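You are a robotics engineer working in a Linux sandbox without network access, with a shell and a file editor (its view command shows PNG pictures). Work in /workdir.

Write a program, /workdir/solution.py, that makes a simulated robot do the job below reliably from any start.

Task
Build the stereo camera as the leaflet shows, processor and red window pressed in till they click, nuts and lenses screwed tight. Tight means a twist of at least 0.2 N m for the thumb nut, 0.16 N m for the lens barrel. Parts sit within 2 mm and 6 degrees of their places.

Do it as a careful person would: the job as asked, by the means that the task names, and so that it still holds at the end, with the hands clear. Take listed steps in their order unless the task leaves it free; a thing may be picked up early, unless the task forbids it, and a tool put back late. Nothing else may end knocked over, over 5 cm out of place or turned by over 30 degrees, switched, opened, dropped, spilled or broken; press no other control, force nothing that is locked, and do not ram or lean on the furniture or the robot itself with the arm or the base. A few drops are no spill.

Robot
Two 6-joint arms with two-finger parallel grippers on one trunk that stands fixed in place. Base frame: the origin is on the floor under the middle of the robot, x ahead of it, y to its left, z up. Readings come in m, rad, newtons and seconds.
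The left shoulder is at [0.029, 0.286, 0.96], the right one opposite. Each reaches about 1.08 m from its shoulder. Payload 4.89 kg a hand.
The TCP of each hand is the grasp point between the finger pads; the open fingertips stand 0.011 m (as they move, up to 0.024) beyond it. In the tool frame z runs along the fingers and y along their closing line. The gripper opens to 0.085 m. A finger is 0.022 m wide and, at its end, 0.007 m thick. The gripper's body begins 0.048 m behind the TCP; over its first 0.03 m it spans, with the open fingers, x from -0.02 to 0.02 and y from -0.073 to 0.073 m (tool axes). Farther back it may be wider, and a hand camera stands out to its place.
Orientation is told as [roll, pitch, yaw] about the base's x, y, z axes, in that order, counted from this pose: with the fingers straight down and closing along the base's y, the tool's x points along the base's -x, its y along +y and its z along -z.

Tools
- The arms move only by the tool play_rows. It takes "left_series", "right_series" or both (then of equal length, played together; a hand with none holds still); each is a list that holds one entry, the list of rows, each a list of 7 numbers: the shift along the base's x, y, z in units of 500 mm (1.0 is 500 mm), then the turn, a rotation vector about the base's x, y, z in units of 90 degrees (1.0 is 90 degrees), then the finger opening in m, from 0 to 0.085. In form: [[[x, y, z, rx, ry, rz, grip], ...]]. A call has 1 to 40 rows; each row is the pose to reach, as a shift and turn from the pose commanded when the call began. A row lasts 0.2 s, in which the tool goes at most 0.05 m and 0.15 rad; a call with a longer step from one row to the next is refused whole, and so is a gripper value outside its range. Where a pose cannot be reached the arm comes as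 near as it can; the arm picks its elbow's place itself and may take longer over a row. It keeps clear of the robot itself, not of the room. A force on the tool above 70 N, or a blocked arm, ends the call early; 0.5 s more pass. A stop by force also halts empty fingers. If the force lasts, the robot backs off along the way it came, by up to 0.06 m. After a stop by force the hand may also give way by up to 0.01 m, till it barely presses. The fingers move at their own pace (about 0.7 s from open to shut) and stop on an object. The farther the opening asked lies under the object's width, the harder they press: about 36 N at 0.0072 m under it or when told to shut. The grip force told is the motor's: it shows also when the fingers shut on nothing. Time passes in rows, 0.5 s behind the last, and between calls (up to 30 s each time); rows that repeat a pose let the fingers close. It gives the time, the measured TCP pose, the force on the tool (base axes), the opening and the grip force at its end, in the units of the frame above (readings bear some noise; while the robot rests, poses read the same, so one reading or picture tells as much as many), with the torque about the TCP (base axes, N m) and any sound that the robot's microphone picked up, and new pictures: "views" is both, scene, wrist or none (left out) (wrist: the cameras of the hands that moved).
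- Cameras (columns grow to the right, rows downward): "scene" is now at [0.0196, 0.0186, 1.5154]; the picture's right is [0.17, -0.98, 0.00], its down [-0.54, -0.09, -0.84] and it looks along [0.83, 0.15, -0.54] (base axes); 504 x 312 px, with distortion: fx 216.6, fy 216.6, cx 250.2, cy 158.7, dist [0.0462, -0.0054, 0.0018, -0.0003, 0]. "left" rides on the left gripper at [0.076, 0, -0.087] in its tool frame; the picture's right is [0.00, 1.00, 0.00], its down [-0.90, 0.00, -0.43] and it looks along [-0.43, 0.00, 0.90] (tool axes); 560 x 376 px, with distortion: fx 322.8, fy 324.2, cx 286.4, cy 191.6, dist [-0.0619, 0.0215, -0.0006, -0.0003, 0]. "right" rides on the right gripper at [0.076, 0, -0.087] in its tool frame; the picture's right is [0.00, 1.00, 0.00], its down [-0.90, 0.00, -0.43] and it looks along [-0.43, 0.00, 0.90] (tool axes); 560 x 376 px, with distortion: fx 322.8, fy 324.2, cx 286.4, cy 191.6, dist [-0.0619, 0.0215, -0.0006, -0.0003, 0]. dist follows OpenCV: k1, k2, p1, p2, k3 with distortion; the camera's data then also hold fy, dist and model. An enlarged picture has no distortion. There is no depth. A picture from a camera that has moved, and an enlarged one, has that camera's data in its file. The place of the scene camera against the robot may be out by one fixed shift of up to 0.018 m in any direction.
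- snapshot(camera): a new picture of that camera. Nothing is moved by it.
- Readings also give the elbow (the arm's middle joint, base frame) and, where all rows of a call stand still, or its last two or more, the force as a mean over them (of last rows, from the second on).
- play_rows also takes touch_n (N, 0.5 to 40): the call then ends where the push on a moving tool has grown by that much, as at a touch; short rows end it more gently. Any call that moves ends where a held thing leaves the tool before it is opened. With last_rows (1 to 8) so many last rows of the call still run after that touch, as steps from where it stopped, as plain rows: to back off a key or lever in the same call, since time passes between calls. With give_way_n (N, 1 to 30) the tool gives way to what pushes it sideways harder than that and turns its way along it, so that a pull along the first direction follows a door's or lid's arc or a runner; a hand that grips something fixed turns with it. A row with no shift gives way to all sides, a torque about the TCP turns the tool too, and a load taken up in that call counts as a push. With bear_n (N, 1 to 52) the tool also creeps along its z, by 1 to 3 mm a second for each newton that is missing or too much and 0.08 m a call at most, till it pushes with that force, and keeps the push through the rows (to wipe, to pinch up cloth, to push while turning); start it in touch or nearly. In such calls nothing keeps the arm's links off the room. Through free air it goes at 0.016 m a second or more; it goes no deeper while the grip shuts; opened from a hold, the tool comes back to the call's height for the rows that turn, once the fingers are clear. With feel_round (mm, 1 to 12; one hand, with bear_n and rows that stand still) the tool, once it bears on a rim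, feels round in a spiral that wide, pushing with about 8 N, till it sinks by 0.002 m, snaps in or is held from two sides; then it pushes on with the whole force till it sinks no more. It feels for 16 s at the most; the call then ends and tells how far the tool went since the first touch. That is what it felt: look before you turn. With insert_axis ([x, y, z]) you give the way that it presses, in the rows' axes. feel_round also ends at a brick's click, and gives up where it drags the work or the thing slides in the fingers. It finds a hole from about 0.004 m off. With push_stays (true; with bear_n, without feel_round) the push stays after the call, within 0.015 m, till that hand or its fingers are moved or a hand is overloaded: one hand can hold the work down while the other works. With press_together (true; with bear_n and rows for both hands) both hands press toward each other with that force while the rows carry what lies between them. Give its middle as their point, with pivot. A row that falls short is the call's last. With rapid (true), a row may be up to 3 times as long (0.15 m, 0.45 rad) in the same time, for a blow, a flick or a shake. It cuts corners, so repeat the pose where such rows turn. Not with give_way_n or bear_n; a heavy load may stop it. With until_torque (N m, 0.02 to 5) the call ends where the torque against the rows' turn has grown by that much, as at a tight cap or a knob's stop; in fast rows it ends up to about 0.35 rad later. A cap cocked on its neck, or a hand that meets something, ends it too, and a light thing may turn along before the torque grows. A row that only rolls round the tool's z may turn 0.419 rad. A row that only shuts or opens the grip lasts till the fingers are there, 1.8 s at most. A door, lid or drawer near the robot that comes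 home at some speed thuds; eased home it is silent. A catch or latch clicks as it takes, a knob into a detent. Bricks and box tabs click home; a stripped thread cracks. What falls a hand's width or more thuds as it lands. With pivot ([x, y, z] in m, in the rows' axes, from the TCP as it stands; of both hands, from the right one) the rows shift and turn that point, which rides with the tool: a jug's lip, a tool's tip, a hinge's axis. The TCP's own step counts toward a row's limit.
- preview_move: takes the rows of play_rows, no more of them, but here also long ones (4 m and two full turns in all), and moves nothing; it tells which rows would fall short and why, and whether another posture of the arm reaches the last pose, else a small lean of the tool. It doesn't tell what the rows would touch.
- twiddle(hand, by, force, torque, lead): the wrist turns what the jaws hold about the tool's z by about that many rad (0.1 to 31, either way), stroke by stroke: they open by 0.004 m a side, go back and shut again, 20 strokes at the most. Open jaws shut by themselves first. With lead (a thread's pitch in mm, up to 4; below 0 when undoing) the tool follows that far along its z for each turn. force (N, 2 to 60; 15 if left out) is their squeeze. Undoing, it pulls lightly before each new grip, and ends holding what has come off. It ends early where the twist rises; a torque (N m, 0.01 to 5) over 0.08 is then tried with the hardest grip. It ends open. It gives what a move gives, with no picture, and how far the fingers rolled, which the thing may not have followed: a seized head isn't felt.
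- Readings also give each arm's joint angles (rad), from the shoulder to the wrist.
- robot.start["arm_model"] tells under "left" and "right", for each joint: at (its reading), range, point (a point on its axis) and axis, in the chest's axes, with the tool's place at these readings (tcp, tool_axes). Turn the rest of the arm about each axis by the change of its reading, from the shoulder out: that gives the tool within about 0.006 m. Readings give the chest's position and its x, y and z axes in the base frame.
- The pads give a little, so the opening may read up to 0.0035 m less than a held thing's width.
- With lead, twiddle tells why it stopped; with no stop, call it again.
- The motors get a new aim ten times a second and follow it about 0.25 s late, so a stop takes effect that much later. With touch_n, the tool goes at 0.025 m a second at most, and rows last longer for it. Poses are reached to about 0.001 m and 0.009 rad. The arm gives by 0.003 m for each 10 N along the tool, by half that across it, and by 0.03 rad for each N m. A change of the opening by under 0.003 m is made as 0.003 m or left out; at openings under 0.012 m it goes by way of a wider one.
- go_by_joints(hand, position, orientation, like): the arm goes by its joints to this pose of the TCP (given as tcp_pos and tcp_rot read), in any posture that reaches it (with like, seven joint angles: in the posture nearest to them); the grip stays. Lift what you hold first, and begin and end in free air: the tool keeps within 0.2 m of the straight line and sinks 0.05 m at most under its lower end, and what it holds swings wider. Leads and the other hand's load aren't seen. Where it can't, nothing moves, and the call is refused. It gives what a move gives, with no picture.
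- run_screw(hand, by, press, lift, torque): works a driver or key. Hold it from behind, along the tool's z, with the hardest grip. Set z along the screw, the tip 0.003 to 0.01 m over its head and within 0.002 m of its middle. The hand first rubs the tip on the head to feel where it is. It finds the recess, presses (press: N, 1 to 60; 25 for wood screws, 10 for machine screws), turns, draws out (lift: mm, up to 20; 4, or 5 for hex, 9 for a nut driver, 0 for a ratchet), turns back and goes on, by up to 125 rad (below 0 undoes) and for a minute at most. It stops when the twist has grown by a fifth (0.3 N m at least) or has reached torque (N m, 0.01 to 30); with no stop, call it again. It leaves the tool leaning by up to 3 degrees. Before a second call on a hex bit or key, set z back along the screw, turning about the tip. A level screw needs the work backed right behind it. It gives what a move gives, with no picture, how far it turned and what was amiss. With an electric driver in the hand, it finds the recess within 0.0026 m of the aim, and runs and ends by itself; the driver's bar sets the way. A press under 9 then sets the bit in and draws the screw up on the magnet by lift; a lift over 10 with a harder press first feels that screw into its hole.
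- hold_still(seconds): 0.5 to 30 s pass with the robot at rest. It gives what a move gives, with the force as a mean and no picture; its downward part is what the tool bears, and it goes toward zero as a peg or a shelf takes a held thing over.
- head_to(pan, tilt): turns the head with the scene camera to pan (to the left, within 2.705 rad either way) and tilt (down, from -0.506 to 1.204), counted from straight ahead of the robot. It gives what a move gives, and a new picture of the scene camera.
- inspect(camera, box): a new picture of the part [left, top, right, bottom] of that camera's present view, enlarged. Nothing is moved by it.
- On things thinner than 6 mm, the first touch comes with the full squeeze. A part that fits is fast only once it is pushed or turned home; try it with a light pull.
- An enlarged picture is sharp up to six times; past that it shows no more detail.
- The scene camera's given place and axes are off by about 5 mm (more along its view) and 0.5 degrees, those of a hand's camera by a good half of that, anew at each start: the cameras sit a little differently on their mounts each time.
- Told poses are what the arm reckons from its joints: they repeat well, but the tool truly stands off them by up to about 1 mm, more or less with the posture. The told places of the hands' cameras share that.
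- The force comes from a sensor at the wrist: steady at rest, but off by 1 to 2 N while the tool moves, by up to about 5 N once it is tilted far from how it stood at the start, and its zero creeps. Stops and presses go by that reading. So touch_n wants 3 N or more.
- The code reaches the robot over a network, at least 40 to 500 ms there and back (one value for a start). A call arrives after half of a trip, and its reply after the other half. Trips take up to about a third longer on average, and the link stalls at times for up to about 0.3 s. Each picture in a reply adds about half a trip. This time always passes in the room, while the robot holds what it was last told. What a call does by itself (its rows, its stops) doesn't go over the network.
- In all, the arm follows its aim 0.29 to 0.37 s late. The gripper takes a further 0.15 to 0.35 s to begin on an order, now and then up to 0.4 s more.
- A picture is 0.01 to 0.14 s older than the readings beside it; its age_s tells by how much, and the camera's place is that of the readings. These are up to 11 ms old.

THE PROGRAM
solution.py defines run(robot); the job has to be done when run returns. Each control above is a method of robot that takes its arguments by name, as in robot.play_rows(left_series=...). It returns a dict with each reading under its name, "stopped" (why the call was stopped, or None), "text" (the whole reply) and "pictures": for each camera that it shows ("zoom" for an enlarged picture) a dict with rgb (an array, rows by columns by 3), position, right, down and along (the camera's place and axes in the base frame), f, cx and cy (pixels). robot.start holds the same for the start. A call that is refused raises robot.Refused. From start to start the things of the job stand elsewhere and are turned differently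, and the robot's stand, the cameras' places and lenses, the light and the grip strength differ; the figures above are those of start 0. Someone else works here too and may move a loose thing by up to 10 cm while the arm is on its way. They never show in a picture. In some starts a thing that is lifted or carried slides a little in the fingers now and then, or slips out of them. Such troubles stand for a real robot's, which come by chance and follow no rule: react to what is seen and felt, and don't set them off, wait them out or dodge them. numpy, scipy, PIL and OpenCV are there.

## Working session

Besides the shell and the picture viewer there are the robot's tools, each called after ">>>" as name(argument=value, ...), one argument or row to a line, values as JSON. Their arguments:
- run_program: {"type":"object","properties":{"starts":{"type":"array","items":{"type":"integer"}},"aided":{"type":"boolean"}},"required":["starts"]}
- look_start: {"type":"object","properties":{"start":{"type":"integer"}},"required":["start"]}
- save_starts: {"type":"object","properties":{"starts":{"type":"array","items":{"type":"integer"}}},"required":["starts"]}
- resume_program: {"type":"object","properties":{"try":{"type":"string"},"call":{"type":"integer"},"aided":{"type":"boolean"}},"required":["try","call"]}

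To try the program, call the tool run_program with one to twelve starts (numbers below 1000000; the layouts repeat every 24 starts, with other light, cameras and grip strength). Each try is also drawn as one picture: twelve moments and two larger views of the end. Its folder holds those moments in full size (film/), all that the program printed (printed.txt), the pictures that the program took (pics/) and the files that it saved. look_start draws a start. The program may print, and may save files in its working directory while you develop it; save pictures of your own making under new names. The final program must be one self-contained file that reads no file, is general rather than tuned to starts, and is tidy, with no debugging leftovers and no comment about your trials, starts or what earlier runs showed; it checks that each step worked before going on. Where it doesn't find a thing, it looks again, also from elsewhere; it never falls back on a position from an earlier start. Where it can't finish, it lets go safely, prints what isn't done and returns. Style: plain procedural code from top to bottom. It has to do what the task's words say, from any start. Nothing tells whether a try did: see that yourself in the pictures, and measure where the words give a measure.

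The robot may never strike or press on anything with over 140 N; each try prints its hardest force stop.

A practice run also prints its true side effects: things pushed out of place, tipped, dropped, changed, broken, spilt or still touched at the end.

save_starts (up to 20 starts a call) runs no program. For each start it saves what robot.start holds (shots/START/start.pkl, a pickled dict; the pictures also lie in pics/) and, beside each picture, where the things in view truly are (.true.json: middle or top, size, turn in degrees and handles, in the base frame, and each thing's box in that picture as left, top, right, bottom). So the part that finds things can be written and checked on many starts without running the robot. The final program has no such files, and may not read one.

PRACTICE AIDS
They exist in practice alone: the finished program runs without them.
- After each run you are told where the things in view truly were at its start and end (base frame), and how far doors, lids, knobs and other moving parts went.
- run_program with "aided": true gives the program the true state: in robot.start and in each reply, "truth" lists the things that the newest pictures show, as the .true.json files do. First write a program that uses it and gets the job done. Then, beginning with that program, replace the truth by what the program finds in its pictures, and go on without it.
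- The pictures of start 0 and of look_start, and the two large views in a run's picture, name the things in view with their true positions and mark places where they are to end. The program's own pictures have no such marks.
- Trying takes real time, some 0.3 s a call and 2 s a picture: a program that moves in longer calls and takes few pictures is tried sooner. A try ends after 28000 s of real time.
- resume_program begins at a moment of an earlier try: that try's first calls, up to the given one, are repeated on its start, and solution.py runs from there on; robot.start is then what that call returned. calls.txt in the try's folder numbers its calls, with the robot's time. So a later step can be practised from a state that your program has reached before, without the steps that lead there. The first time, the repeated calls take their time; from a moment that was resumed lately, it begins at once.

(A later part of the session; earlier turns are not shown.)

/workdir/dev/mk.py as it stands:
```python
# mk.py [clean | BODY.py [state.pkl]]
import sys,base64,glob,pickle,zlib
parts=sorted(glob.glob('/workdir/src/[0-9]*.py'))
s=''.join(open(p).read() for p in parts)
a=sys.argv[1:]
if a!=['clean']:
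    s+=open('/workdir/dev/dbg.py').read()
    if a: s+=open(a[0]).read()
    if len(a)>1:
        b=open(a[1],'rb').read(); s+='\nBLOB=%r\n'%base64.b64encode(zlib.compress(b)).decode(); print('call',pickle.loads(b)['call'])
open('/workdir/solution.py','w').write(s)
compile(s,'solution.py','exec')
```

```bash
cd /workdir && wc -l src/*.py && cat src/70_build.py
```

```text
  123 src/00_head.py
  219 src/10_models.py
   92 src/20_vision.py
  127 src/30_arm.py
  183 src/40_look.py
  226 src/45_survey.py
  340 src/50_plan.py
  147 src/60_handle.py
  284 src/70_build.py
 1741 total
# ---------------------------------------------------------------- Building in

NUDGES = [frame(), *(frame(turn=0.005 * way) for way in (Z, -Z)), *(frame(0.7 * way) for way in (Y, -Y, X, -X))]


def base_of(step):
    """The part that this step's part goes into."""
    if step["kind"] == "filter":
        return built("board", step["x"])
    return built("cover" if step["kind"] in ("window", "lens") else "plate", 0)


def find_work(hand):
    """Looks from high up for where the camera lies now."""
    top = built("cover", 0) or built("plate", 0)
    for yaw in (0, 1.5, -1.5):
        rise_over(hand, *top["pose"][:2, 3] - 60 * frame(turn=yaw * Z)[:2, 0], 200, yaw)
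        view = zoom(hand, top["pose"][:3, 3], 240)
        if locate(top, view, needed=0.85) or locate(top, view, 120, 0.7):
            return


def sight_place(hand, step, end):
    """Holds the part just beside its place, so that the camera can measure what it goes into."""
    over = raised(end, step["over"] - step["rest"] + 15) @ inv(hands[hand]["in_hand"])
    if step["kind"] == "cover":
        inward = np.sign(end[:3, 1] @ (hands[hand]["shoulder"] - end[:3, 3])) * end[:3, 1]
        aside, point, radius = frame(80 * inward) @ over @ frame(-45 * X), carry(over, 70 * X), 90
    else:
        aside, point, radius = over @ frame(-(PARTS[step["kind"]]["radius"] + 18) * X), end[:3, 3], 42
    travel(hand, raised(aside, max(0, clear_height(hand, [aside]) - aside[2, 3])))
    if not locate(base_of(step), zoom(hand, (*point[:2], end[2, 3]), radius)):
        raise Setback(f"the {name_of(base_of(step))} is not where it was")


def placing(hand, place, height):
    """The upright pose of the tool that holds its load at this height over the place."""
    pose = upright(place, TABLE + height) @ inv(hands[hand]["in_hand"])
    return upright(pose @ DOWN, pose[2, 3]) @ DOWN


def insert(step):
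    """Brings the step's part, lowers it into its place by feel and lets go. Gives the hand, which stays there."""
    hand, end = fetch(step["kind"], bench["work"] @ frame((step["x"], 0, step["rest"])))
    thing, seat = hands[hand]["load"], inv(bench["work"]) @ end
    short = 1 if step["kind"] in PRESSED else 0
    sight_place(hand, step, end)
    check_hold(hand)
    for nudge in NUDGES:
        place = bench["work"] @ nudge @ seat
        over = placing(hand, place, step["over"])
        go(hand, raised(over, max(aim(hand)[2, 3] - over[2, 3], 3)), 18)
        free = move(hand, over, 4, touch_n=6)
        check_hold(hand)
        if free:
            settle(hand, placing(hand, place, step["over"]))
        move(hand, raised(aim(hand), step["rest"] + (short or -2) - height_of(thing)), 1.2, touch_n=4)
        if height_of(thing) > step["rest"] + short + 1.4:
            bear(hand, 5)
        if height_of(thing) < step["entered"]:
            let_go(hand, RELEASE_ROOM)
            thing["seat"] = seat
            return hand
        go(hand, raised(aim(hand), over[2, 3] + 3 - aim(hand)[2, 3]), 4)
    set_aside(hand)
    lose(thing)
    raise Setback(f"the {name_of(thing)} does not go into its place")


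def confirm(hand, step, height):
    """Lifts the hand and makes sure that the step's part sits in its place, at this height."""
    thing = built(step["kind"], step["x"])
    model = PARTS[thing["kind"]]
    hands[hand]["opening"] = max(hands[hand]["opening"], model["width"] + RELEASE_ROOM)
    go(hand, raised(aim(hand), model["height"] + 8), 10)
    set_fingers(hand, model["width"] + 30)
    if step["kind"] != "cover":
        view = zoom(hand, thing["pose"][:3, 3], 75)
        if step["kind"] in SCREWED and thing.get("fast"):
            follow_turn(base_of(step), thing["pose"][:3, 3], view)
        locate(base_of(step), view, 12)
    place = bench["work"] @ frame((step["x"], 0, height), yaw_of(thing["seat"]) * Z)
    pose, share = measure(thing, close_up(hand, thing, 12), place, 4, tilt=0.01)
    off = twist(inv(place) @ pose)
    if share < 0.5 or norm(off[:3]) > 1.6 or norm(off[3:]) > 0.07:
        lose(thing)
        raise Setback(f"the {model['name']} does not sit right")
    thing.update(pose=pose, seat=inv(bench["work"]) @ place)


def come_over(thing):
    """Brings a hand over a part that is built in, measures it there and gives the hand."""
    model, options = PARTS[thing["kind"]], takes(thing, thing["pose"], RELEASE_ROOM)
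    if not options:
        raise Setback(f"neither hand can get at the {model['name']}")
    _, hand, hold = options[0]
    hover(hand, thing, hold, model["width"] + FINGER_ROOM)
    if not locate(thing, close_up(hand, thing, 14)):
        lose(thing)
        raise Setback(f"the {model['name']} is no longer in its place")
    return hand


def down_at(hand, point):
    """The tool straight down at the point, turned as it is now."""
    return frame(point, yaw_of(aim(hand) @ DOWN) * Z) @ DOWN


def press(hand, thing):
    """Pushes the part home with the shut fingertips, harder each time, until it clicks."""
    top = down_at(hand, carry(thing["pose"], (PRESSED[thing["kind"]] + tip_reach(0)) * Z))
    set_fingers(hand, 0)
    go(hand, raised(top, 7), 10)
    move(hand, raised(top, -3), 1.2, touch_n=3)
    for force in (20, 32, 45):
        bear(hand, force)
        if bench["clicked"]:
            break
    go(hand, raised(aim(hand), 10), 4)
    if not bench["clicked"]:
        raise Setback(f"the {name_of(thing)} has not clicked")
    thing["fast"] = True


def stroke(hand, thing, angle, pace, torque, push=0):
    """Takes a new grip on the part and turns it clockwise by the angle, following its thread and bearing down
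    with the push, as a share of the grip. Tells whether the twist rose to the torque before the end."""
    model = PARTS[thing["kind"]]
    point = carry(thing["pose"], (model["grip_at"] + tip_reach(model["width"]) + (3 if push else 0)) * Z)
    if spin(hand, down_at(hand, point), angle / 2, 0.4):
        raise Setback(f"the fingers met something beside the {model['name']}")
    settle(hand, down_at(hand, point))
    set_fingers(hand, 0)
    if abs(gap_of(hand) - model["width"]) > 2.5:
        raise Setback(f"the fingers missed the {model['name']}")
    bearing = {"bear_n": push * float(reading(hand, "finger_force"))} if push else {}
    stopped = spin(hand, raised(aim(hand), -0.4), -angle / 2, pace, PITCH, until_torque=torque, **bearing)
    set_fingers(hand, model["width"] + 8)
    if stopped and "torque" not in stopped:
        raise Setback(f"the {hand} arm was stopped: {stopped}")
    return bool(stopped)


def tighten(hand, thing, angle, pace, torque):
    """Makes up to four slow strokes, bearing down so that the camera does not turn along, and tells whether
    the twist rose to the torque."""
    return any(stroke(hand, thing, angle, pace, torque, 0.3) for _ in range(4))


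def screw(hand, thing, step):
    """Runs the part down its thread, makes sure that it is tight and adds a margin."""
    model, tight = PARTS[thing["kind"]], SCREWED[thing["kind"]]
    around = down_at(hand, carry(thing["pose"], (model["grip_at"] + tip_reach(model["width"])) * Z))
    set_fingers(hand, model["width"] + 8)
    go(hand, raised(around, model["height"]), 10)
    if not move(hand, around, 4, touch_n=6):
        raise Setback(f"the fingers met something beside the {model['name']}")
    for _ in range(int((step["rest"] - step["home"]) / PITCH) + 7):
        stiff = stroke(hand, thing, 5.4, 0.4, 0.1)
        thing["seat"][2, 3] = max(thing["seat"][2, 3] - PITCH * (2.7 - roll_of(hand)) / (2 * pi), step["home"])
        update(thing, upright(thing["pose"], TABLE + thing["seat"][2, 3]))
        if stiff and tighten(hand, thing, 0.7, 0.05, tight + 0.02):
            thing["fast"] = True
            tighten(hand, thing, 0.55, 0.07, tight + 0.12)
            return
    raise Setback(f"the {model['name']} does not get tight")


def carry_out(step):
    thing = built(step["kind"], step["x"])
    if thing is None:
        bench["clicked"] = False
        hand = insert(step)
        confirm(hand, step, step["rest"])
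        thing = built(step["kind"], step["x"])
    else:
        hand = come_over(thing)
    if step["kind"] in PRESSED:
        press(hand, thing)
        confirm(hand, step, step["home"])
    if step["kind"] in SCREWED:
        screw(hand, thing, step)
        confirm(hand, step, step["home"])
        find_work(hand)


# ---------------------------------------------------------------- The job

def set_up(robot):
    bench.update(robot=robot, readings=robot.start, bare=np.zeros(CELLS.shape[:2], np.uint8), lost={}, clicked=False)
    for hand in SIDES:
        picture = robot.start["pictures"][hand]
        shoulder = np.add(robot.start["chest position"], robot.start["arm_model"][hand]["point"][0])
        hands[hand] = {"aim": tool(hand), "load": None, "opening": 85, "out": True, "shoulder": 1000 * shoulder,
                       "mount": inv(tool(hand)) @ camera_pose(picture), "size": np.array(picture["rgb"].shape[1::-1]),
                       "f": picture["f"], "centre": np.array([picture["cx"], picture["cy"]])}


def look_over_table():
    for hand, side in SIDES.items():
        best = 0
        for x, y in ((680, 300), (680, 200), (620, 120), (740, 400), (740, 100)):
            rise_over(hand, x, side * y, 210)
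            share, mount = calibrate(hand)
            if share > best:
                best, hands[hand]["mount"] = share, mount
            if best > 0.96:
                break
        if best < 0.8:
            raise Setback(f"the {hand} camera does not make out the fingers")
    survey()


def stretch_to_spare(pose):
    """How far the places on a back plate that lies so stay short of the nearer arm's full stretch and the leaflet."""
    places = [carry(pose, step["x"] * X) for step in STEPS]
    return min(min(max(stretch_left(hand, at) for hand in SIDES), DEEPEST + 25 - on_table(at)[0]) for at in places)


def lay_out_plate():
    """The camera is built where the back plate lies, unless that is too far off."""
    plate = find("plate")[0]
    if stretch_to_spare(plate["pose"]) < 25:
        relay(plate, plate["pose"][:3, 3], lambda spot: stretch_to_spare(spot) > 60)
        plate = find("plate")[0]
    if stretch_to_spare(plate["pose"]) < 5:
        raise Setback("the back plate cannot be brought within reach")
    plate["seat"] = np.eye(4)
    update(plate, plate["pose"])


def free_hands():
    """Puts what a hand holds down on the table, or opens it from around what is fast."""
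    for hand in SIDES:
        if hands[hand]["load"]:
            set_aside(hand)
        elif hands[hand]["opening"] == 0:
            set_fingers(hand, gap_of(hand) + 8)


def take_stock():
    """After a setback: frees the hands, looks again at where it happened and at the work, and sets things right."""
    last = [tool(hand) for hand in SIDES if hands[hand]["out"]]
    free_hands()
    if "work" in bench:
        find_work(hand_for(bench["work"]))
    if last and not bench["lost"]:
        scan(hand_for(last[0]), last[0][0, 3] - 60, last[0][1, 3])
    recover()


def persist(action, *arguments):
    """Tries the action again after each setback, and tells whether it came off."""
    for attempt in range(8):
        try:
            if attempt:
                take_stock()
            action(*arguments)
            return True
        except Setback as setback:
            print("Setback:", setback)
    return False


def withdraw():
    free_hands()
    for hand in SIDES:
        park(hand)


def run(robot):
    set_up(robot)
    if not find_table():
        print("Not done: the table is not to be seen, so nothing is built.")
        return
    undone = list(STEPS)
    if persist(look_over_table) and persist(lay_out_plate):
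        while undone and persist(carry_out, undone[0]):
            undone.pop(0)
    persist(withdraw)
    if undone:
        print("Not done:", ", ".join(PARTS[step["kind"]]["name"] for step in undone))
    else:
        print("The stereo camera is built.")
```

```bash
cd /workdir && cat src/00_head.py src/60_handle.py
```

```text
"""Builds the stereo camera of the leaflet.

Lengths are in mm, angles in rad, and a pose is a 4 x 4 matrix in the robot's base frame.
"""
from functools import cache

import cv2
import numpy as np
from numpy import pi
from numpy.linalg import inv, norm
from scipy.ndimage import binary_dilation, gaussian_filter1d
from scipy.sparse.csgraph import shortest_path
from scipy.spatial.transform import Rotation

X, Y, Z = np.eye(3)
DOWN = np.diag([-1.0, 1.0, -1.0, 1.0])
SIDES = {"left": 1, "right": -1}
TABLE = 740

bench = {}      # the robot, its newest readings and what is known of the table
hands = {}      # for each hand: its camera, the opening asked of it and what it holds
things = []     # the parts that were found: kind, pose and, once built in, the seat on the back plate


class Setback(Exception):
    """A step did not go as it should."""


# ---------------------------------------------------------------- Geometry

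def frame(shift=(0, 0, 0), turn=(0, 0, 0)):
    pose = np.eye(4)
    pose[:3, :3] = Rotation.from_rotvec(turn).as_matrix()
    pose[:3, 3] = shift
    return pose


def carry(pose, points):
    return np.asarray(points, float) @ pose[:3, :3].T + pose[:3, 3]


def twist(pose):
    """The shift and the rotation vector of a pose."""
    return np.r_[pose[:3, 3], Rotation.from_matrix(pose[:3, :3]).as_rotvec()]


def raised(pose, height):
    return frame(height * Z) @ pose


def yaw_of(pose):
    return np.arctan2(pose[1, 0], pose[0, 0])


def upright(pose, height):
    """The same place and yaw, but level and at this height."""
    return frame((*pose[:2, 3], height), yaw_of(pose) * Z)


def wrap(angle):
    return (angle + pi) % (2 * pi) - pi


def grid(spans, step):
    """The points of a grid that reaches so far to either side along each axis."""
    axes = [step * np.arange(-(span // step), span // step + 1) for span in spans]
    return np.stack(np.meshgrid(*axes), -1).reshape(-1, len(spans))


def box_points(boxes, step):
    return np.concatenate([np.stack(np.meshgrid(*(np.linspace(a, b, int(abs(b - a) / step) + 2)
                                                  for a, b in zip(*box))), -1).reshape(-1, 3) for box in boxes])


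def block(sx, sy, low, high, at=(0, 0), radius=0):
    """An upright convex solid, as the planes that bound it: a box, grown sideways by a radius."""
    angles = np.arange(16) * pi / 8
    normals = np.column_stack([np.cos(angles), np.sin(angles)])
    reach = np.abs(normals) @ [sx / 2, sy / 2] + radius + normals @ at
    walls = np.column_stack([normals, np.zeros(16), -reach])
    return np.vstack([walls, [0, 0, 1, -high], [0, 0, -1, low]])


def drum(radius, low, high, at=(0, 0)):
    return block(0, 0, low, high, at, radius)


def ends_of(solid):
    """The heights of a solid's bottom and top."""
    return solid[17, 3], -solid[16, 3]


def width_of(solid, direction):
    return -2 * solid[np.argmax(solid[:, :3] @ direction), 3]


def corners_of(solid):
    walls = np.stack([solid[:16], np.roll(solid[:16], 1, 0)], 1)
    return [(x, y, z) for x, y in np.linalg.solve(walls[..., :2], -walls[..., 3:])[..., 0] for z in ends_of(solid)]


def posed(solids, pose, grow=0):
    """The solids in a pose, with their walls moved out by grow; their ends only ever move in."""
    solids = np.asarray(solids) @ inv(pose)
    solids[..., 3] -= np.r_[np.full(16, grow), min(grow, 0), min(grow, 0)]
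    return solids


def heights_over(solids, points):
    """For each solid, plane and point: how far the point lies outside the plane."""
    return solids[..., :3] @ points.T + solids[..., 3:]


def hidden(points, eye, solids):
    """Which points the solids hide from the eye."""
    start = heights_over(solids, points)
    change = heights_over(solids, eye[None]) - start
    crossing = -start / np.where(np.abs(change) < 1e-9, 1e-9, change)
    enter = np.where(change <= -1e-9, crossing, 0).max(1)
    leave = np.where(change > -1e-9, crossing, 1).min(1)
    return (enter < leave).any(0)


# ---------------------------------------------------------------- Taking and putting down

def hover(hand, thing, hold, opening):
    """Brings the opened fingers over the thing."""
    hands[hand]["opening"] = opening
    travel(hand, raised(thing["pose"] @ hold, np.ptp(hull(thing)[:, 2]) + 10))


def grip(hand, thing, hold, width):
    """Lowers the fingers around the thing and shuts them on it, where it is this wide."""
    goal = thing["pose"] @ hold
    go(hand, raised(goal, np.ptp(hull(thing)[:, 2])))
    if not move(hand, goal, 4, touch_n=6):
        if tool(hand)[2, 3] > goal[2, 3] + 3:
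            lose(thing)
            raise Setback(f"the fingers met something beside the {name_of(thing)}")
        move(hand, raised(tool(hand), 1), 4)
    set_fingers(hand, 0)
    if not -2.5 < gap_of(hand) - width < 7:
        lose(thing)
        raise Setback(f"the fingers missed the {name_of(thing)}")
    hands[hand].update(load=thing, in_hand=inv(tool(hand)) @ thing["pose"])


def pick(hand, thing, hold):
    """Measures an upright part from above, grips it and measures how it sits in the fingers."""
    width = PARTS[thing["kind"]]["width"]
    hover(hand, thing, hold, width + FINGER_ROOM)
    if not locate(thing, close_up(hand, thing, 14)):
        lose(thing)
        raise Setback(f"the {name_of(thing)} is not where it was")
    grip(hand, thing, hold, width)
    pose, share = measure(thing, close_up(hand, thing, 3), thing["pose"], 3, 0.05, 0.2)
    if share > 0.4:
        thing["pose"] = pose
    hands[hand].update(in_hand=inv(tool(hand)) @ thing["pose"], share=max(share, 0.5))


def check_hold(hand):
    """Measures again how the load sits in the fingers, which may have changed only a little."""
    thing = hands[hand]["load"]
    pose, share = measure(thing, close_up(hand, thing, 3), thing["pose"], 2, 0.03, tilt=0.01)
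    slide = twist(inv(thing["pose"]) @ pose)
    if norm(slide[:3]) > 0.6 or norm(slide[3:]) > 0.02 or share < 0.65 * hands[hand]["share"]:
        raise Setback(f"the {name_of(thing)} has slid in the fingers")
    thing["pose"], hands[hand]["in_hand"] = pose, inv(tool(hand)) @ pose


def set_down(hand, spot):
    """Lowers the load on to the spot by feel, lets go and rises clear of it."""
    thing = hands[hand]["load"]
    travel(hand, raised(spot @ inv(hands[hand]["in_hand"]), 12))
    move(hand, raised(aim(hand), -18), 1.5, touch_n=4)
    let_go(hand, FINGER_ROOM)
    rise = np.ptp(hull(thing)[:, 2]) + 10
    if fallen(thing):
        lose(thing)
    else:
        thing["pose"] = upright(thing["pose"], TABLE)
    go(hand, raised(aim(hand), rise), 10)


def set_aside(hand):
    load = hands[hand]["load"]
    spot = stopover(load, hand, inv(hands[hand]["in_hand"]), load["pose"][:3, 3])
    if spot is None:
        raise Setback(f"there is no room to put the {name_of(load)} down")
    set_down(hand, spot)


def relay(thing, toward, suits):
    """Moves the thing to a free spot on the table that suits, and tells whether there was a way to."""
    way = relay_way(thing, toward, suits)
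    if way:
        hand, hold, spot = way
        pick(hand, thing, hold)
        set_down(hand, spot)
    return bool(way)


def make_room(thing, pose):
    """Moves one of the loose parts that stand next to the thing, in this pose, out of the way."""
    there = dict(thing, pose=pose)
    for gap, other in cheapest((distance_to(there, hull(other)), other) for other in things
                               if other is not thing and other["seat"] is None and not fallen(other)):
        if gap < 60 and relay(other, other["pose"][:3, 3], lambda spot: distance_to(there, [spot[:3, 3]]) > 80):
            return
    if fallen(thing):
        lose(thing)
    raise Setback(f"neither hand can get at the {name_of(thing)} or its place")


def turn_up(thing):
    """Puts a fallen part down more upright, or first makes room to get at it. It is then to be looked at again."""
    way = way_up(thing)
    if way is None:
        make_room(thing, thing["pose"])
    else:
        hand, hold, width, room, spot = way
        hover(hand, thing, hold, width + room)
        grip(hand, thing, hold, width)
        set_down(hand, spot)
    lose(thing)


def recover():
    """Looks for the parts that were lost, and stands up those that have fallen over or on to something."""
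    for _ in range(6):
        while bench["lost"]:
            hunt(*bench["lost"].popitem())
        lying = [thing for thing in things if fallen(thing)]
        if not lying:
            return
        turn_up(lying[0])
    raise Setback(f"the {name_of(lying[0])} does not stay upright")


def find(kind):
    """The loose parts of this kind; if none is known, the table is searched again from other places."""
    recover()
    for shift in (0, 70, -70):
        if not loose(kind):
            survey(shift, kind)
            recover()
    if not loose(kind):
        raise Setback(f"no {PARTS[kind]['name']} is to be seen")
    return loose(kind)


def fetch(kind, goal):
    """Takes up a part of this kind with a hand and hold that can put it at the goal. Where it stands too far
    for that, it is first brought nearer. Gives the hand and the pose, alike to the goal, to put the part in."""
    for _ in range(4):
        ways = [(direct_way(thing, thing["pose"], goal), thing) for thing in find(kind)]
        (cost, hand, hold, end), thing = min(ways, key=lambda way: (way[0][0], norm((way[1]["pose"] - goal)[:3, 3])))
        if cost < np.inf:
            pick(hand, thing, hold)
            return hand, end
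        able = {hand for end in alike(kind, goal)[:2] for _, hand, _ in takes(thing, end, RELEASE_ROOM)}
        nearer = thing, goal[:3, 3], lambda spot: any(stretch_left(hand, spot[:3, 3]) > 25 for hand in able)
        if not able:
            make_room(thing, goal)
        elif not relay(*nearer):
            make_room(thing, bottleneck(*nearer))
    raise Setback(f"no way was found to bring the {PARTS[kind]['name']} to its place")
```

```bash
cd /workdir && cat src/30_arm.py src/40_look.py
```

```text
# ---------------------------------------------------------------- Moving the arms

def call(control, **arguments):
    try:
        reply = getattr(bench["robot"], control)(**arguments)
    except bench["robot"].Refused as refusal:
        raise Setback(f"{control} was refused: {refusal}")
    sounds = reply["text"].partition("heard:")[2]
    bench["clicked"] |= "snap" in sounds or "click" in sounds
    if "left_tcp_pos" in reply:
        bench["readings"] = reply
        for hand, state in hands.items():
            if state["load"]:
                state["load"]["pose"] = tool(hand) @ state["in_hand"]
    return reply


def reading(hand, name):
    return np.array(bench["readings"][f"{hand}_{name}"], float)


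def gap_of(hand):
    return 1000 * reading(hand, "opening")


def tool(hand):
    turn = Rotation.from_euler("xyz", reading(hand, "tcp_rot")).as_rotvec()
    return frame(1000 * reading(hand, "tcp_pos"), turn) @ DOWN


def aim(hand):
    """The pose last commanded, from which rows are counted."""
    return hands[hand]["aim"]


def posture(hand, pose):
    """For a pose of the tool: how far the arm stays short of its full stretch and of the table, its heading
    and the wrist's roll."""
    wrist = carry(pose, -242 * Z) - hands[hand]["shoulder"]
    heading = np.arctan2(wrist[1], wrist[0]) + SIDES[hand] * np.arcsin(134 / max(norm(wrist[:2]), 134))
    across = np.array([-np.sin(heading), np.cos(heading), 0])
    link = np.cross(pose[:3, 2], across)
    link /= norm(link)
    joint = wrist - 100 * link - (wrist @ across) * across
    slack = min(816.8 - norm(joint), joint[2] + hands[hand]["shoulder"][2] - TABLE - 100)
    return slack, heading, np.arctan2(-link @ pose[:3, 1], -link @ pose[:3, 0])


def coordinates(hand, pose):
    """A pose as place, lean and yaw, with the yaw counted the way that the wrist can get there."""
    axis = np.cross(-Z, pose[:3, 2])
    lean = axis * np.arccos(min(-pose[2, 2], 1.0)) / (norm(axis) + 1e-12)
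    _, heading, roll = posture(hand, pose)
    yaw = heading + roll + wrap(yaw_of(frame(turn=-lean) @ pose @ DOWN) - heading - roll)
    return np.r_[pose[:3, 3], lean, yaw]


def pose_at(station):
    """The pose that has these coordinates."""
    return frame(station[:3], station[3:6]) @ frame(turn=station[6] * Z) @ DOWN


def play(hand, poses, **options):
    """Takes the tool through the poses, a row each."""
    start, turn, rows = aim(hand), np.zeros(3), []
    for pose in poses:
        short = twist(pose @ inv(start))[3:]
        turn = short if norm(short - turn) < pi else short * (1 - 2 * pi / norm(short))
        rows.append([*(pose - start)[:3, 3] / 500, *turn / (pi / 2), hands[hand]["opening"] / 1000])
    reply = call("play_rows", **{f"{hand}_series": [rows]}, **options)
    told, real, stopped = poses[-1].copy(), tool(hand), reply["stopped"]
    if norm(twist(told @ inv(real))[3:]) > 0.03 or stopped and "row's line" not in stopped:
        told = real
    miss = (real - told)[:3, 3]
    told[:3, 3] += miss * np.where(np.abs(miss) > 1.3, 1, 0.3)
    hands[hand]["aim"] = told
    load = hands[hand]["load"]
    if load and ("left the tool" in (stopped or "") or gap_of(hand) < PARTS[load["kind"]]["width"] - 5):
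        let_go(hand, FINGER_ROOM)
        lose(load)
        raise Setback(f"the {PARTS[load['kind']]['name']} slipped out of the fingers")
    return reply


def move(hand, goal, pace=45, **options):
    """Goes straight to the goal, by at most pace mm a row, and tells whether nothing stopped it."""
    start, end = coordinates(hand, aim(hand)), coordinates(hand, goal)
    way = end - start
    count = int(max(norm(way[:3]) / pace, (norm(way[3:6]) + abs(way[6])) / 0.13)) + 1
    speeds = np.r_[0.25, 0.6, np.ones(count - 1), 0.5, 0.15] if count > 1 and pace > 10 else np.ones(count)
    stations = start + np.outer(np.r_[np.cumsum(speeds) / speeds.sum(), 1], way)
    poses = [pose_at(station) for station in stations]
    for rows in np.array_split(np.array(poses), len(poses) // 41 + 1):
        if play(hand, rows, **options)["stopped"]:
            return False
    return True


def set_fingers(hand, opening):
    hands[hand]["opening"] = float(np.clip(opening, 0, 85))
    play(hand, [aim(hand)] * 3)


def let_go(hand, room):
    load, hands[hand]["load"] = hands[hand]["load"], None
    set_fingers(hand, max(PARTS[load["kind"]]["width"], gap_of(hand)) + room)


def bear(hand, force):
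    """Pushes along the fingers with this force for a moment."""
    play(hand, [aim(hand)] * 10, bear_n=force)


def roll_of(hand):
    return posture(hand, tool(hand))[2]


def spin(hand, start, end, pace, lead=0, **options):
    """From the start pose, rolls the wrist to the end by at most pace a row, rising by the lead for each turn.
    Tells what stopped it, if anything."""
    angle = end - roll_of(hand)
    speeds = np.r_[0, 0, np.minimum([0.05, 0.15, 0.3], pace), np.full(int(abs(angle) / pace), pace)]
    turns = angle * np.cumsum(speeds) / speeds.sum()
    poses = [raised(start @ frame(turn=-turn * Z), lead * turn / (2 * pi)) for turn in turns]
    return play(hand, poses, **options)["stopped"]


# ---------------------------------------------------------------- Keeping track of the parts

CELL = 10
CELLS = grid((500, 700, 0), CELL).reshape(141, 101, 3) + (700, 0, TABLE)    # the map of the table, a row for each y
WORKPLACE = (490, 1050)     # from the table's front edge back to the leaflet, and from its right end to the next job


def on_table(points):
    """Where points lie in the table's frame: back from its front edge, along from its right end, and up."""
    return carry(inv(bench["table"]), points)


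def in_workplace(points, margin=0):
    return np.all(np.abs(on_table(points)[..., :2] - np.divide(WORKPLACE, 2)) < np.divide(WORKPLACE, 2) + margin, -1)


def cells_at(points):
    """The columns and rows of the map at these points."""
    cells = np.round((points[..., :2] - CELLS[0, 0, :2]) / CELL)
    return np.clip(cells, 0, np.array(CELLS.shape[1::-1]) - 1).astype(np.int32)


def name_of(thing):
    return PARTS[thing["kind"]]["name"]


def height_of(thing):
    return thing["pose"][2, 3] - TABLE


def hull(thing):
    return carry(thing["pose"], PARTS[thing["kind"]]["corners"])


def distance_to(thing, points):
    """How near the points come to the thing, seen from above."""
    footprint = cv2.convexHull(hull(thing)[:, :2].astype(np.float32))
    return min(-cv2.pointPolygonTest(footprint, point[:2].tolist(), True) for point in points)


def block_out(bare, thing):
    cv2.fillConvexPoly(bare, cv2.convexHull(cells_at(hull(thing))), 0)


def forget(thing):
    things[:] = [other for other in things if other is not thing]


def lose(thing):
    """Notes that it is no longer known how the thing lies, and where to look for it, unless it has been made fast."""
    if thing.get("fast"):
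        return
    forget(thing)
    block_out(bench["bare"], thing)
    bench["lost"][thing["kind"]] = thing["pose"]


def loose(kind):
    return [thing for thing in things if thing["kind"] == kind and thing["seat"] is None]


def built(kind, x):
    """The part of this kind that sits at this place along the back plate, if there is one."""
    return next((thing for thing in things if thing["kind"] == kind and thing["seat"] is not None
                 and abs(thing["seat"][0, 3] - x) < 10), None)


def missing(kind):
    return sum(thing["kind"] == kind for thing in things) < max(1, sum(step["kind"] == kind for step in STEPS))


def fallen(thing):
    """Whether the thing is loose, but does not stand upright on the table."""
    return thing["seat"] is None and (thing["pose"][2, 2] < 0.99 or height_of(thing) > 3)


def update(thing, pose):
    """Notes the thing's pose. The back plate and all that is built in go together."""
    thing["pose"] = pose
    if thing["seat"] is not None:
        bench["work"] = pose @ inv(thing["seat"])
        for other in things:
            if other["seat"] is not None:
                other["pose"] = bench["work"] @ other["seat"]


def solids_around(thing=None):
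    solids = [posed(PARTS[other["kind"]]["solids"], other["pose"]) for other in things if other is not thing]
    return np.concatenate([np.zeros((0, 18, 4)), *solids])


# ---------------------------------------------------------------- Looking closely

def camera_pose(picture):
    axes = Rotation.from_matrix(np.column_stack([picture["right"], picture["down"], picture["along"]]))
    return frame(1000 * np.array(picture["position"]), axes.as_rotvec())


def enlarge(camera, box):
    picture = call("inspect", camera=camera, box=[int(edge) for edge in box])["pictures"]["zoom"]
    return {"image": cv2.GaussianBlur(picture["rgb"].astype(np.float32), (0, 0), 0.8), "pose": camera_pose(picture),
            "f": picture["f"], "centre": np.array([picture["cx"], picture["cy"]])}


def zoom(hand, point, radius):
    """An enlarged view from the hand's camera that shows at least the radius around the point."""
    camera, size = dict(hands[hand], pose=tool(hand) @ hands[hand]["mount"]), hands[hand]["size"]
    at, depth = project(camera, point)
    half = size * np.clip(radius * camera["f"] / depth / size[1], 1 / 12, 1 / 2)
    at = np.clip(at, half, size - half)
    view = enlarge(hand, (*at - half, *at + half))
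    fingers = [block(abs(b[0] - a[0]), abs(b[1] - a[1]), a[2], b[2], ((a[0] + b[0]) / 2, (a[1] + b[1]) / 2))
               for a, b in finger_boxes(gap_of(hand))]
    return dict(view, pose=camera["pose"], fingers=posed(fingers, tool(hand), 0.7))


def close_up(hand, thing, margin):
    model = PARTS[thing["kind"]]
    radius = min(model["radius"] + model["height"] / 4 + margin, 70)
    return zoom(hand, carry(thing["pose"], model["height"] / 2 * Z), radius)


def calibrate(hand):
    """Finds how the camera really sits on the hand from where it sees the fingers. Gives the share of their
    edges that bear this out, and the camera's pose in the tool's frame."""
    pose, edges = tool(hand), finger_edges(gap_of(hand))
    views = [zoom(hand, carry(pose, (0, 46 * s, -8)), 24) for s in (1, -1)]
    sights = [(view, in_sight(edges, pose, view, np.zeros((0, 1, 4)))) for view in views]
    shifts = grid((8, 8, 16), 1) @ views[0]["pose"][:3, :3].T
    rough = search([(view, edges[::2]) for view, edges in sights], [pose], shifts, 1)[0]
    starts = [rough @ frame(along * Z) for along in sorted(grid([12], 1.5)[:, 0], key=abs)]
    seen, share = max((fit(sights, start, (10, 10, 10, 0.01, 0.01, 0.01), start) for start in starts),
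                      key=lambda found: found[1])
    return share, inv(seen) @ views[0]["pose"]


def shown(thing, pose, view):
    """Those edges of the thing that the view should show if it had this pose."""
    solids = [posed(PARTS[thing["kind"]]["solids"], pose, -0.7), view["fingers"]]
    for other in things:
        if other is not thing:
            joined = thing["seat"] is not None and other["seat"] is not None
            place = pose @ inv(thing["seat"]) @ other["seat"] if joined else other["pose"]
            solids.append(posed(PARTS[other["kind"]]["solids"], place, 1.2))
    return in_sight(contour(thing["kind"], pose, view["pose"][:3, 3]), pose, view, np.concatenate(solids))


def measure(thing, view, pose, span, swing=0.1, rise=0.3, tilt=0.004):
    """Fits the thing to the view, after a search of span mm and swing rad around the pose. Rise and tilt tell
    how unsure its height and level are. Gives its pose and the share of the edges that bear it out."""
    swing = swing if PARTS[thing["kind"]]["period"] else 0
    slack = (3, 3, rise, tilt, tilt, 0.1 if swing else 1e-4)
    for grain in (4, 2, 1, 0):
        edges = shown(thing, pose, view)
        if len(edges) < 12:
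            return pose, 0
        if grain and span > grain ** 2 - 2:
            step = grain / norm(edges[:, 0, :2], axis=1).max()
            poses = [pose @ frame(turn=turn * Z) for turn in grid([swing], step)]
            pose = search([(view, edges[::grain])], poses, grid((span, span, 0), grain), grain)[0]
            span, swing = min(span, grain), min(swing, step)
    return fit([(view, edges)], pose, slack, pose)


def locate(thing, view, span=8, swing=0.1, needed=0.55):
    """Measures the thing near where it should stand, and tells whether it is there."""
    level = TABLE if thing["seat"] is None else TABLE + thing["seat"][2, 3]
    pose, share = measure(thing, view, upright(thing["pose"], level), span, swing)
    if share > needed:
        update(thing, pose)
    return share > needed


def follow_turn(thing, pivot, view):
    """Finds how far the thing has turned along with a part that was tightened at the pivot."""
    tries = []
    for rough in grid([0.8], 0.2):
        poses = [frame(pivot, turn * Z) @ frame(-pivot) @ thing["pose"] for turn in rough + grid([0.11], 0.02)]
        edges = shown(thing, poses[len(poses) // 2], view)
        tries.append(search([(view, edges)], poses, grid((2, 2, 0), 2), 2))
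    update(thing, max(tries, key=lambda found: found[1])[0])
```

```bash
cd /workdir && sed -i 's/    for attempt in range(8):/    for attempt in range(12):/' src/70_build.py && python3 dev/mk.py clean && diff solution.py dev/solution_v3.py; python3 -m py_compile solution.py && wc solution.py && awk 'length>120' solution.py | wc -l; grep -n "open(\|truth\|dbg\|pickle\|import " solution.py
```

```text
1711c1711
<     for attempt in range(12):
---
>     for attempt in range(8):
 1741 10751 81135 solution.py
0
5:from functools import cache
7:import cv2
8:import numpy as np
9:from numpy import pi
10:from numpy.linalg import inv, norm
11:from scipy.ndimage import binary_dilation, gaussian_filter1d
12:from scipy.sparse.csgraph import shortest_path
13:from scipy.spatial.transform import Rotation
1223:def in_the_open(x, y, height):
1229:    cross(hand, in_the_open(470, 430 * SIDES[hand], 230) @ DOWN)
1244:    place = in_the_open(np.clip(x, 400, 820), np.clip(y, -520, 520), height)
```

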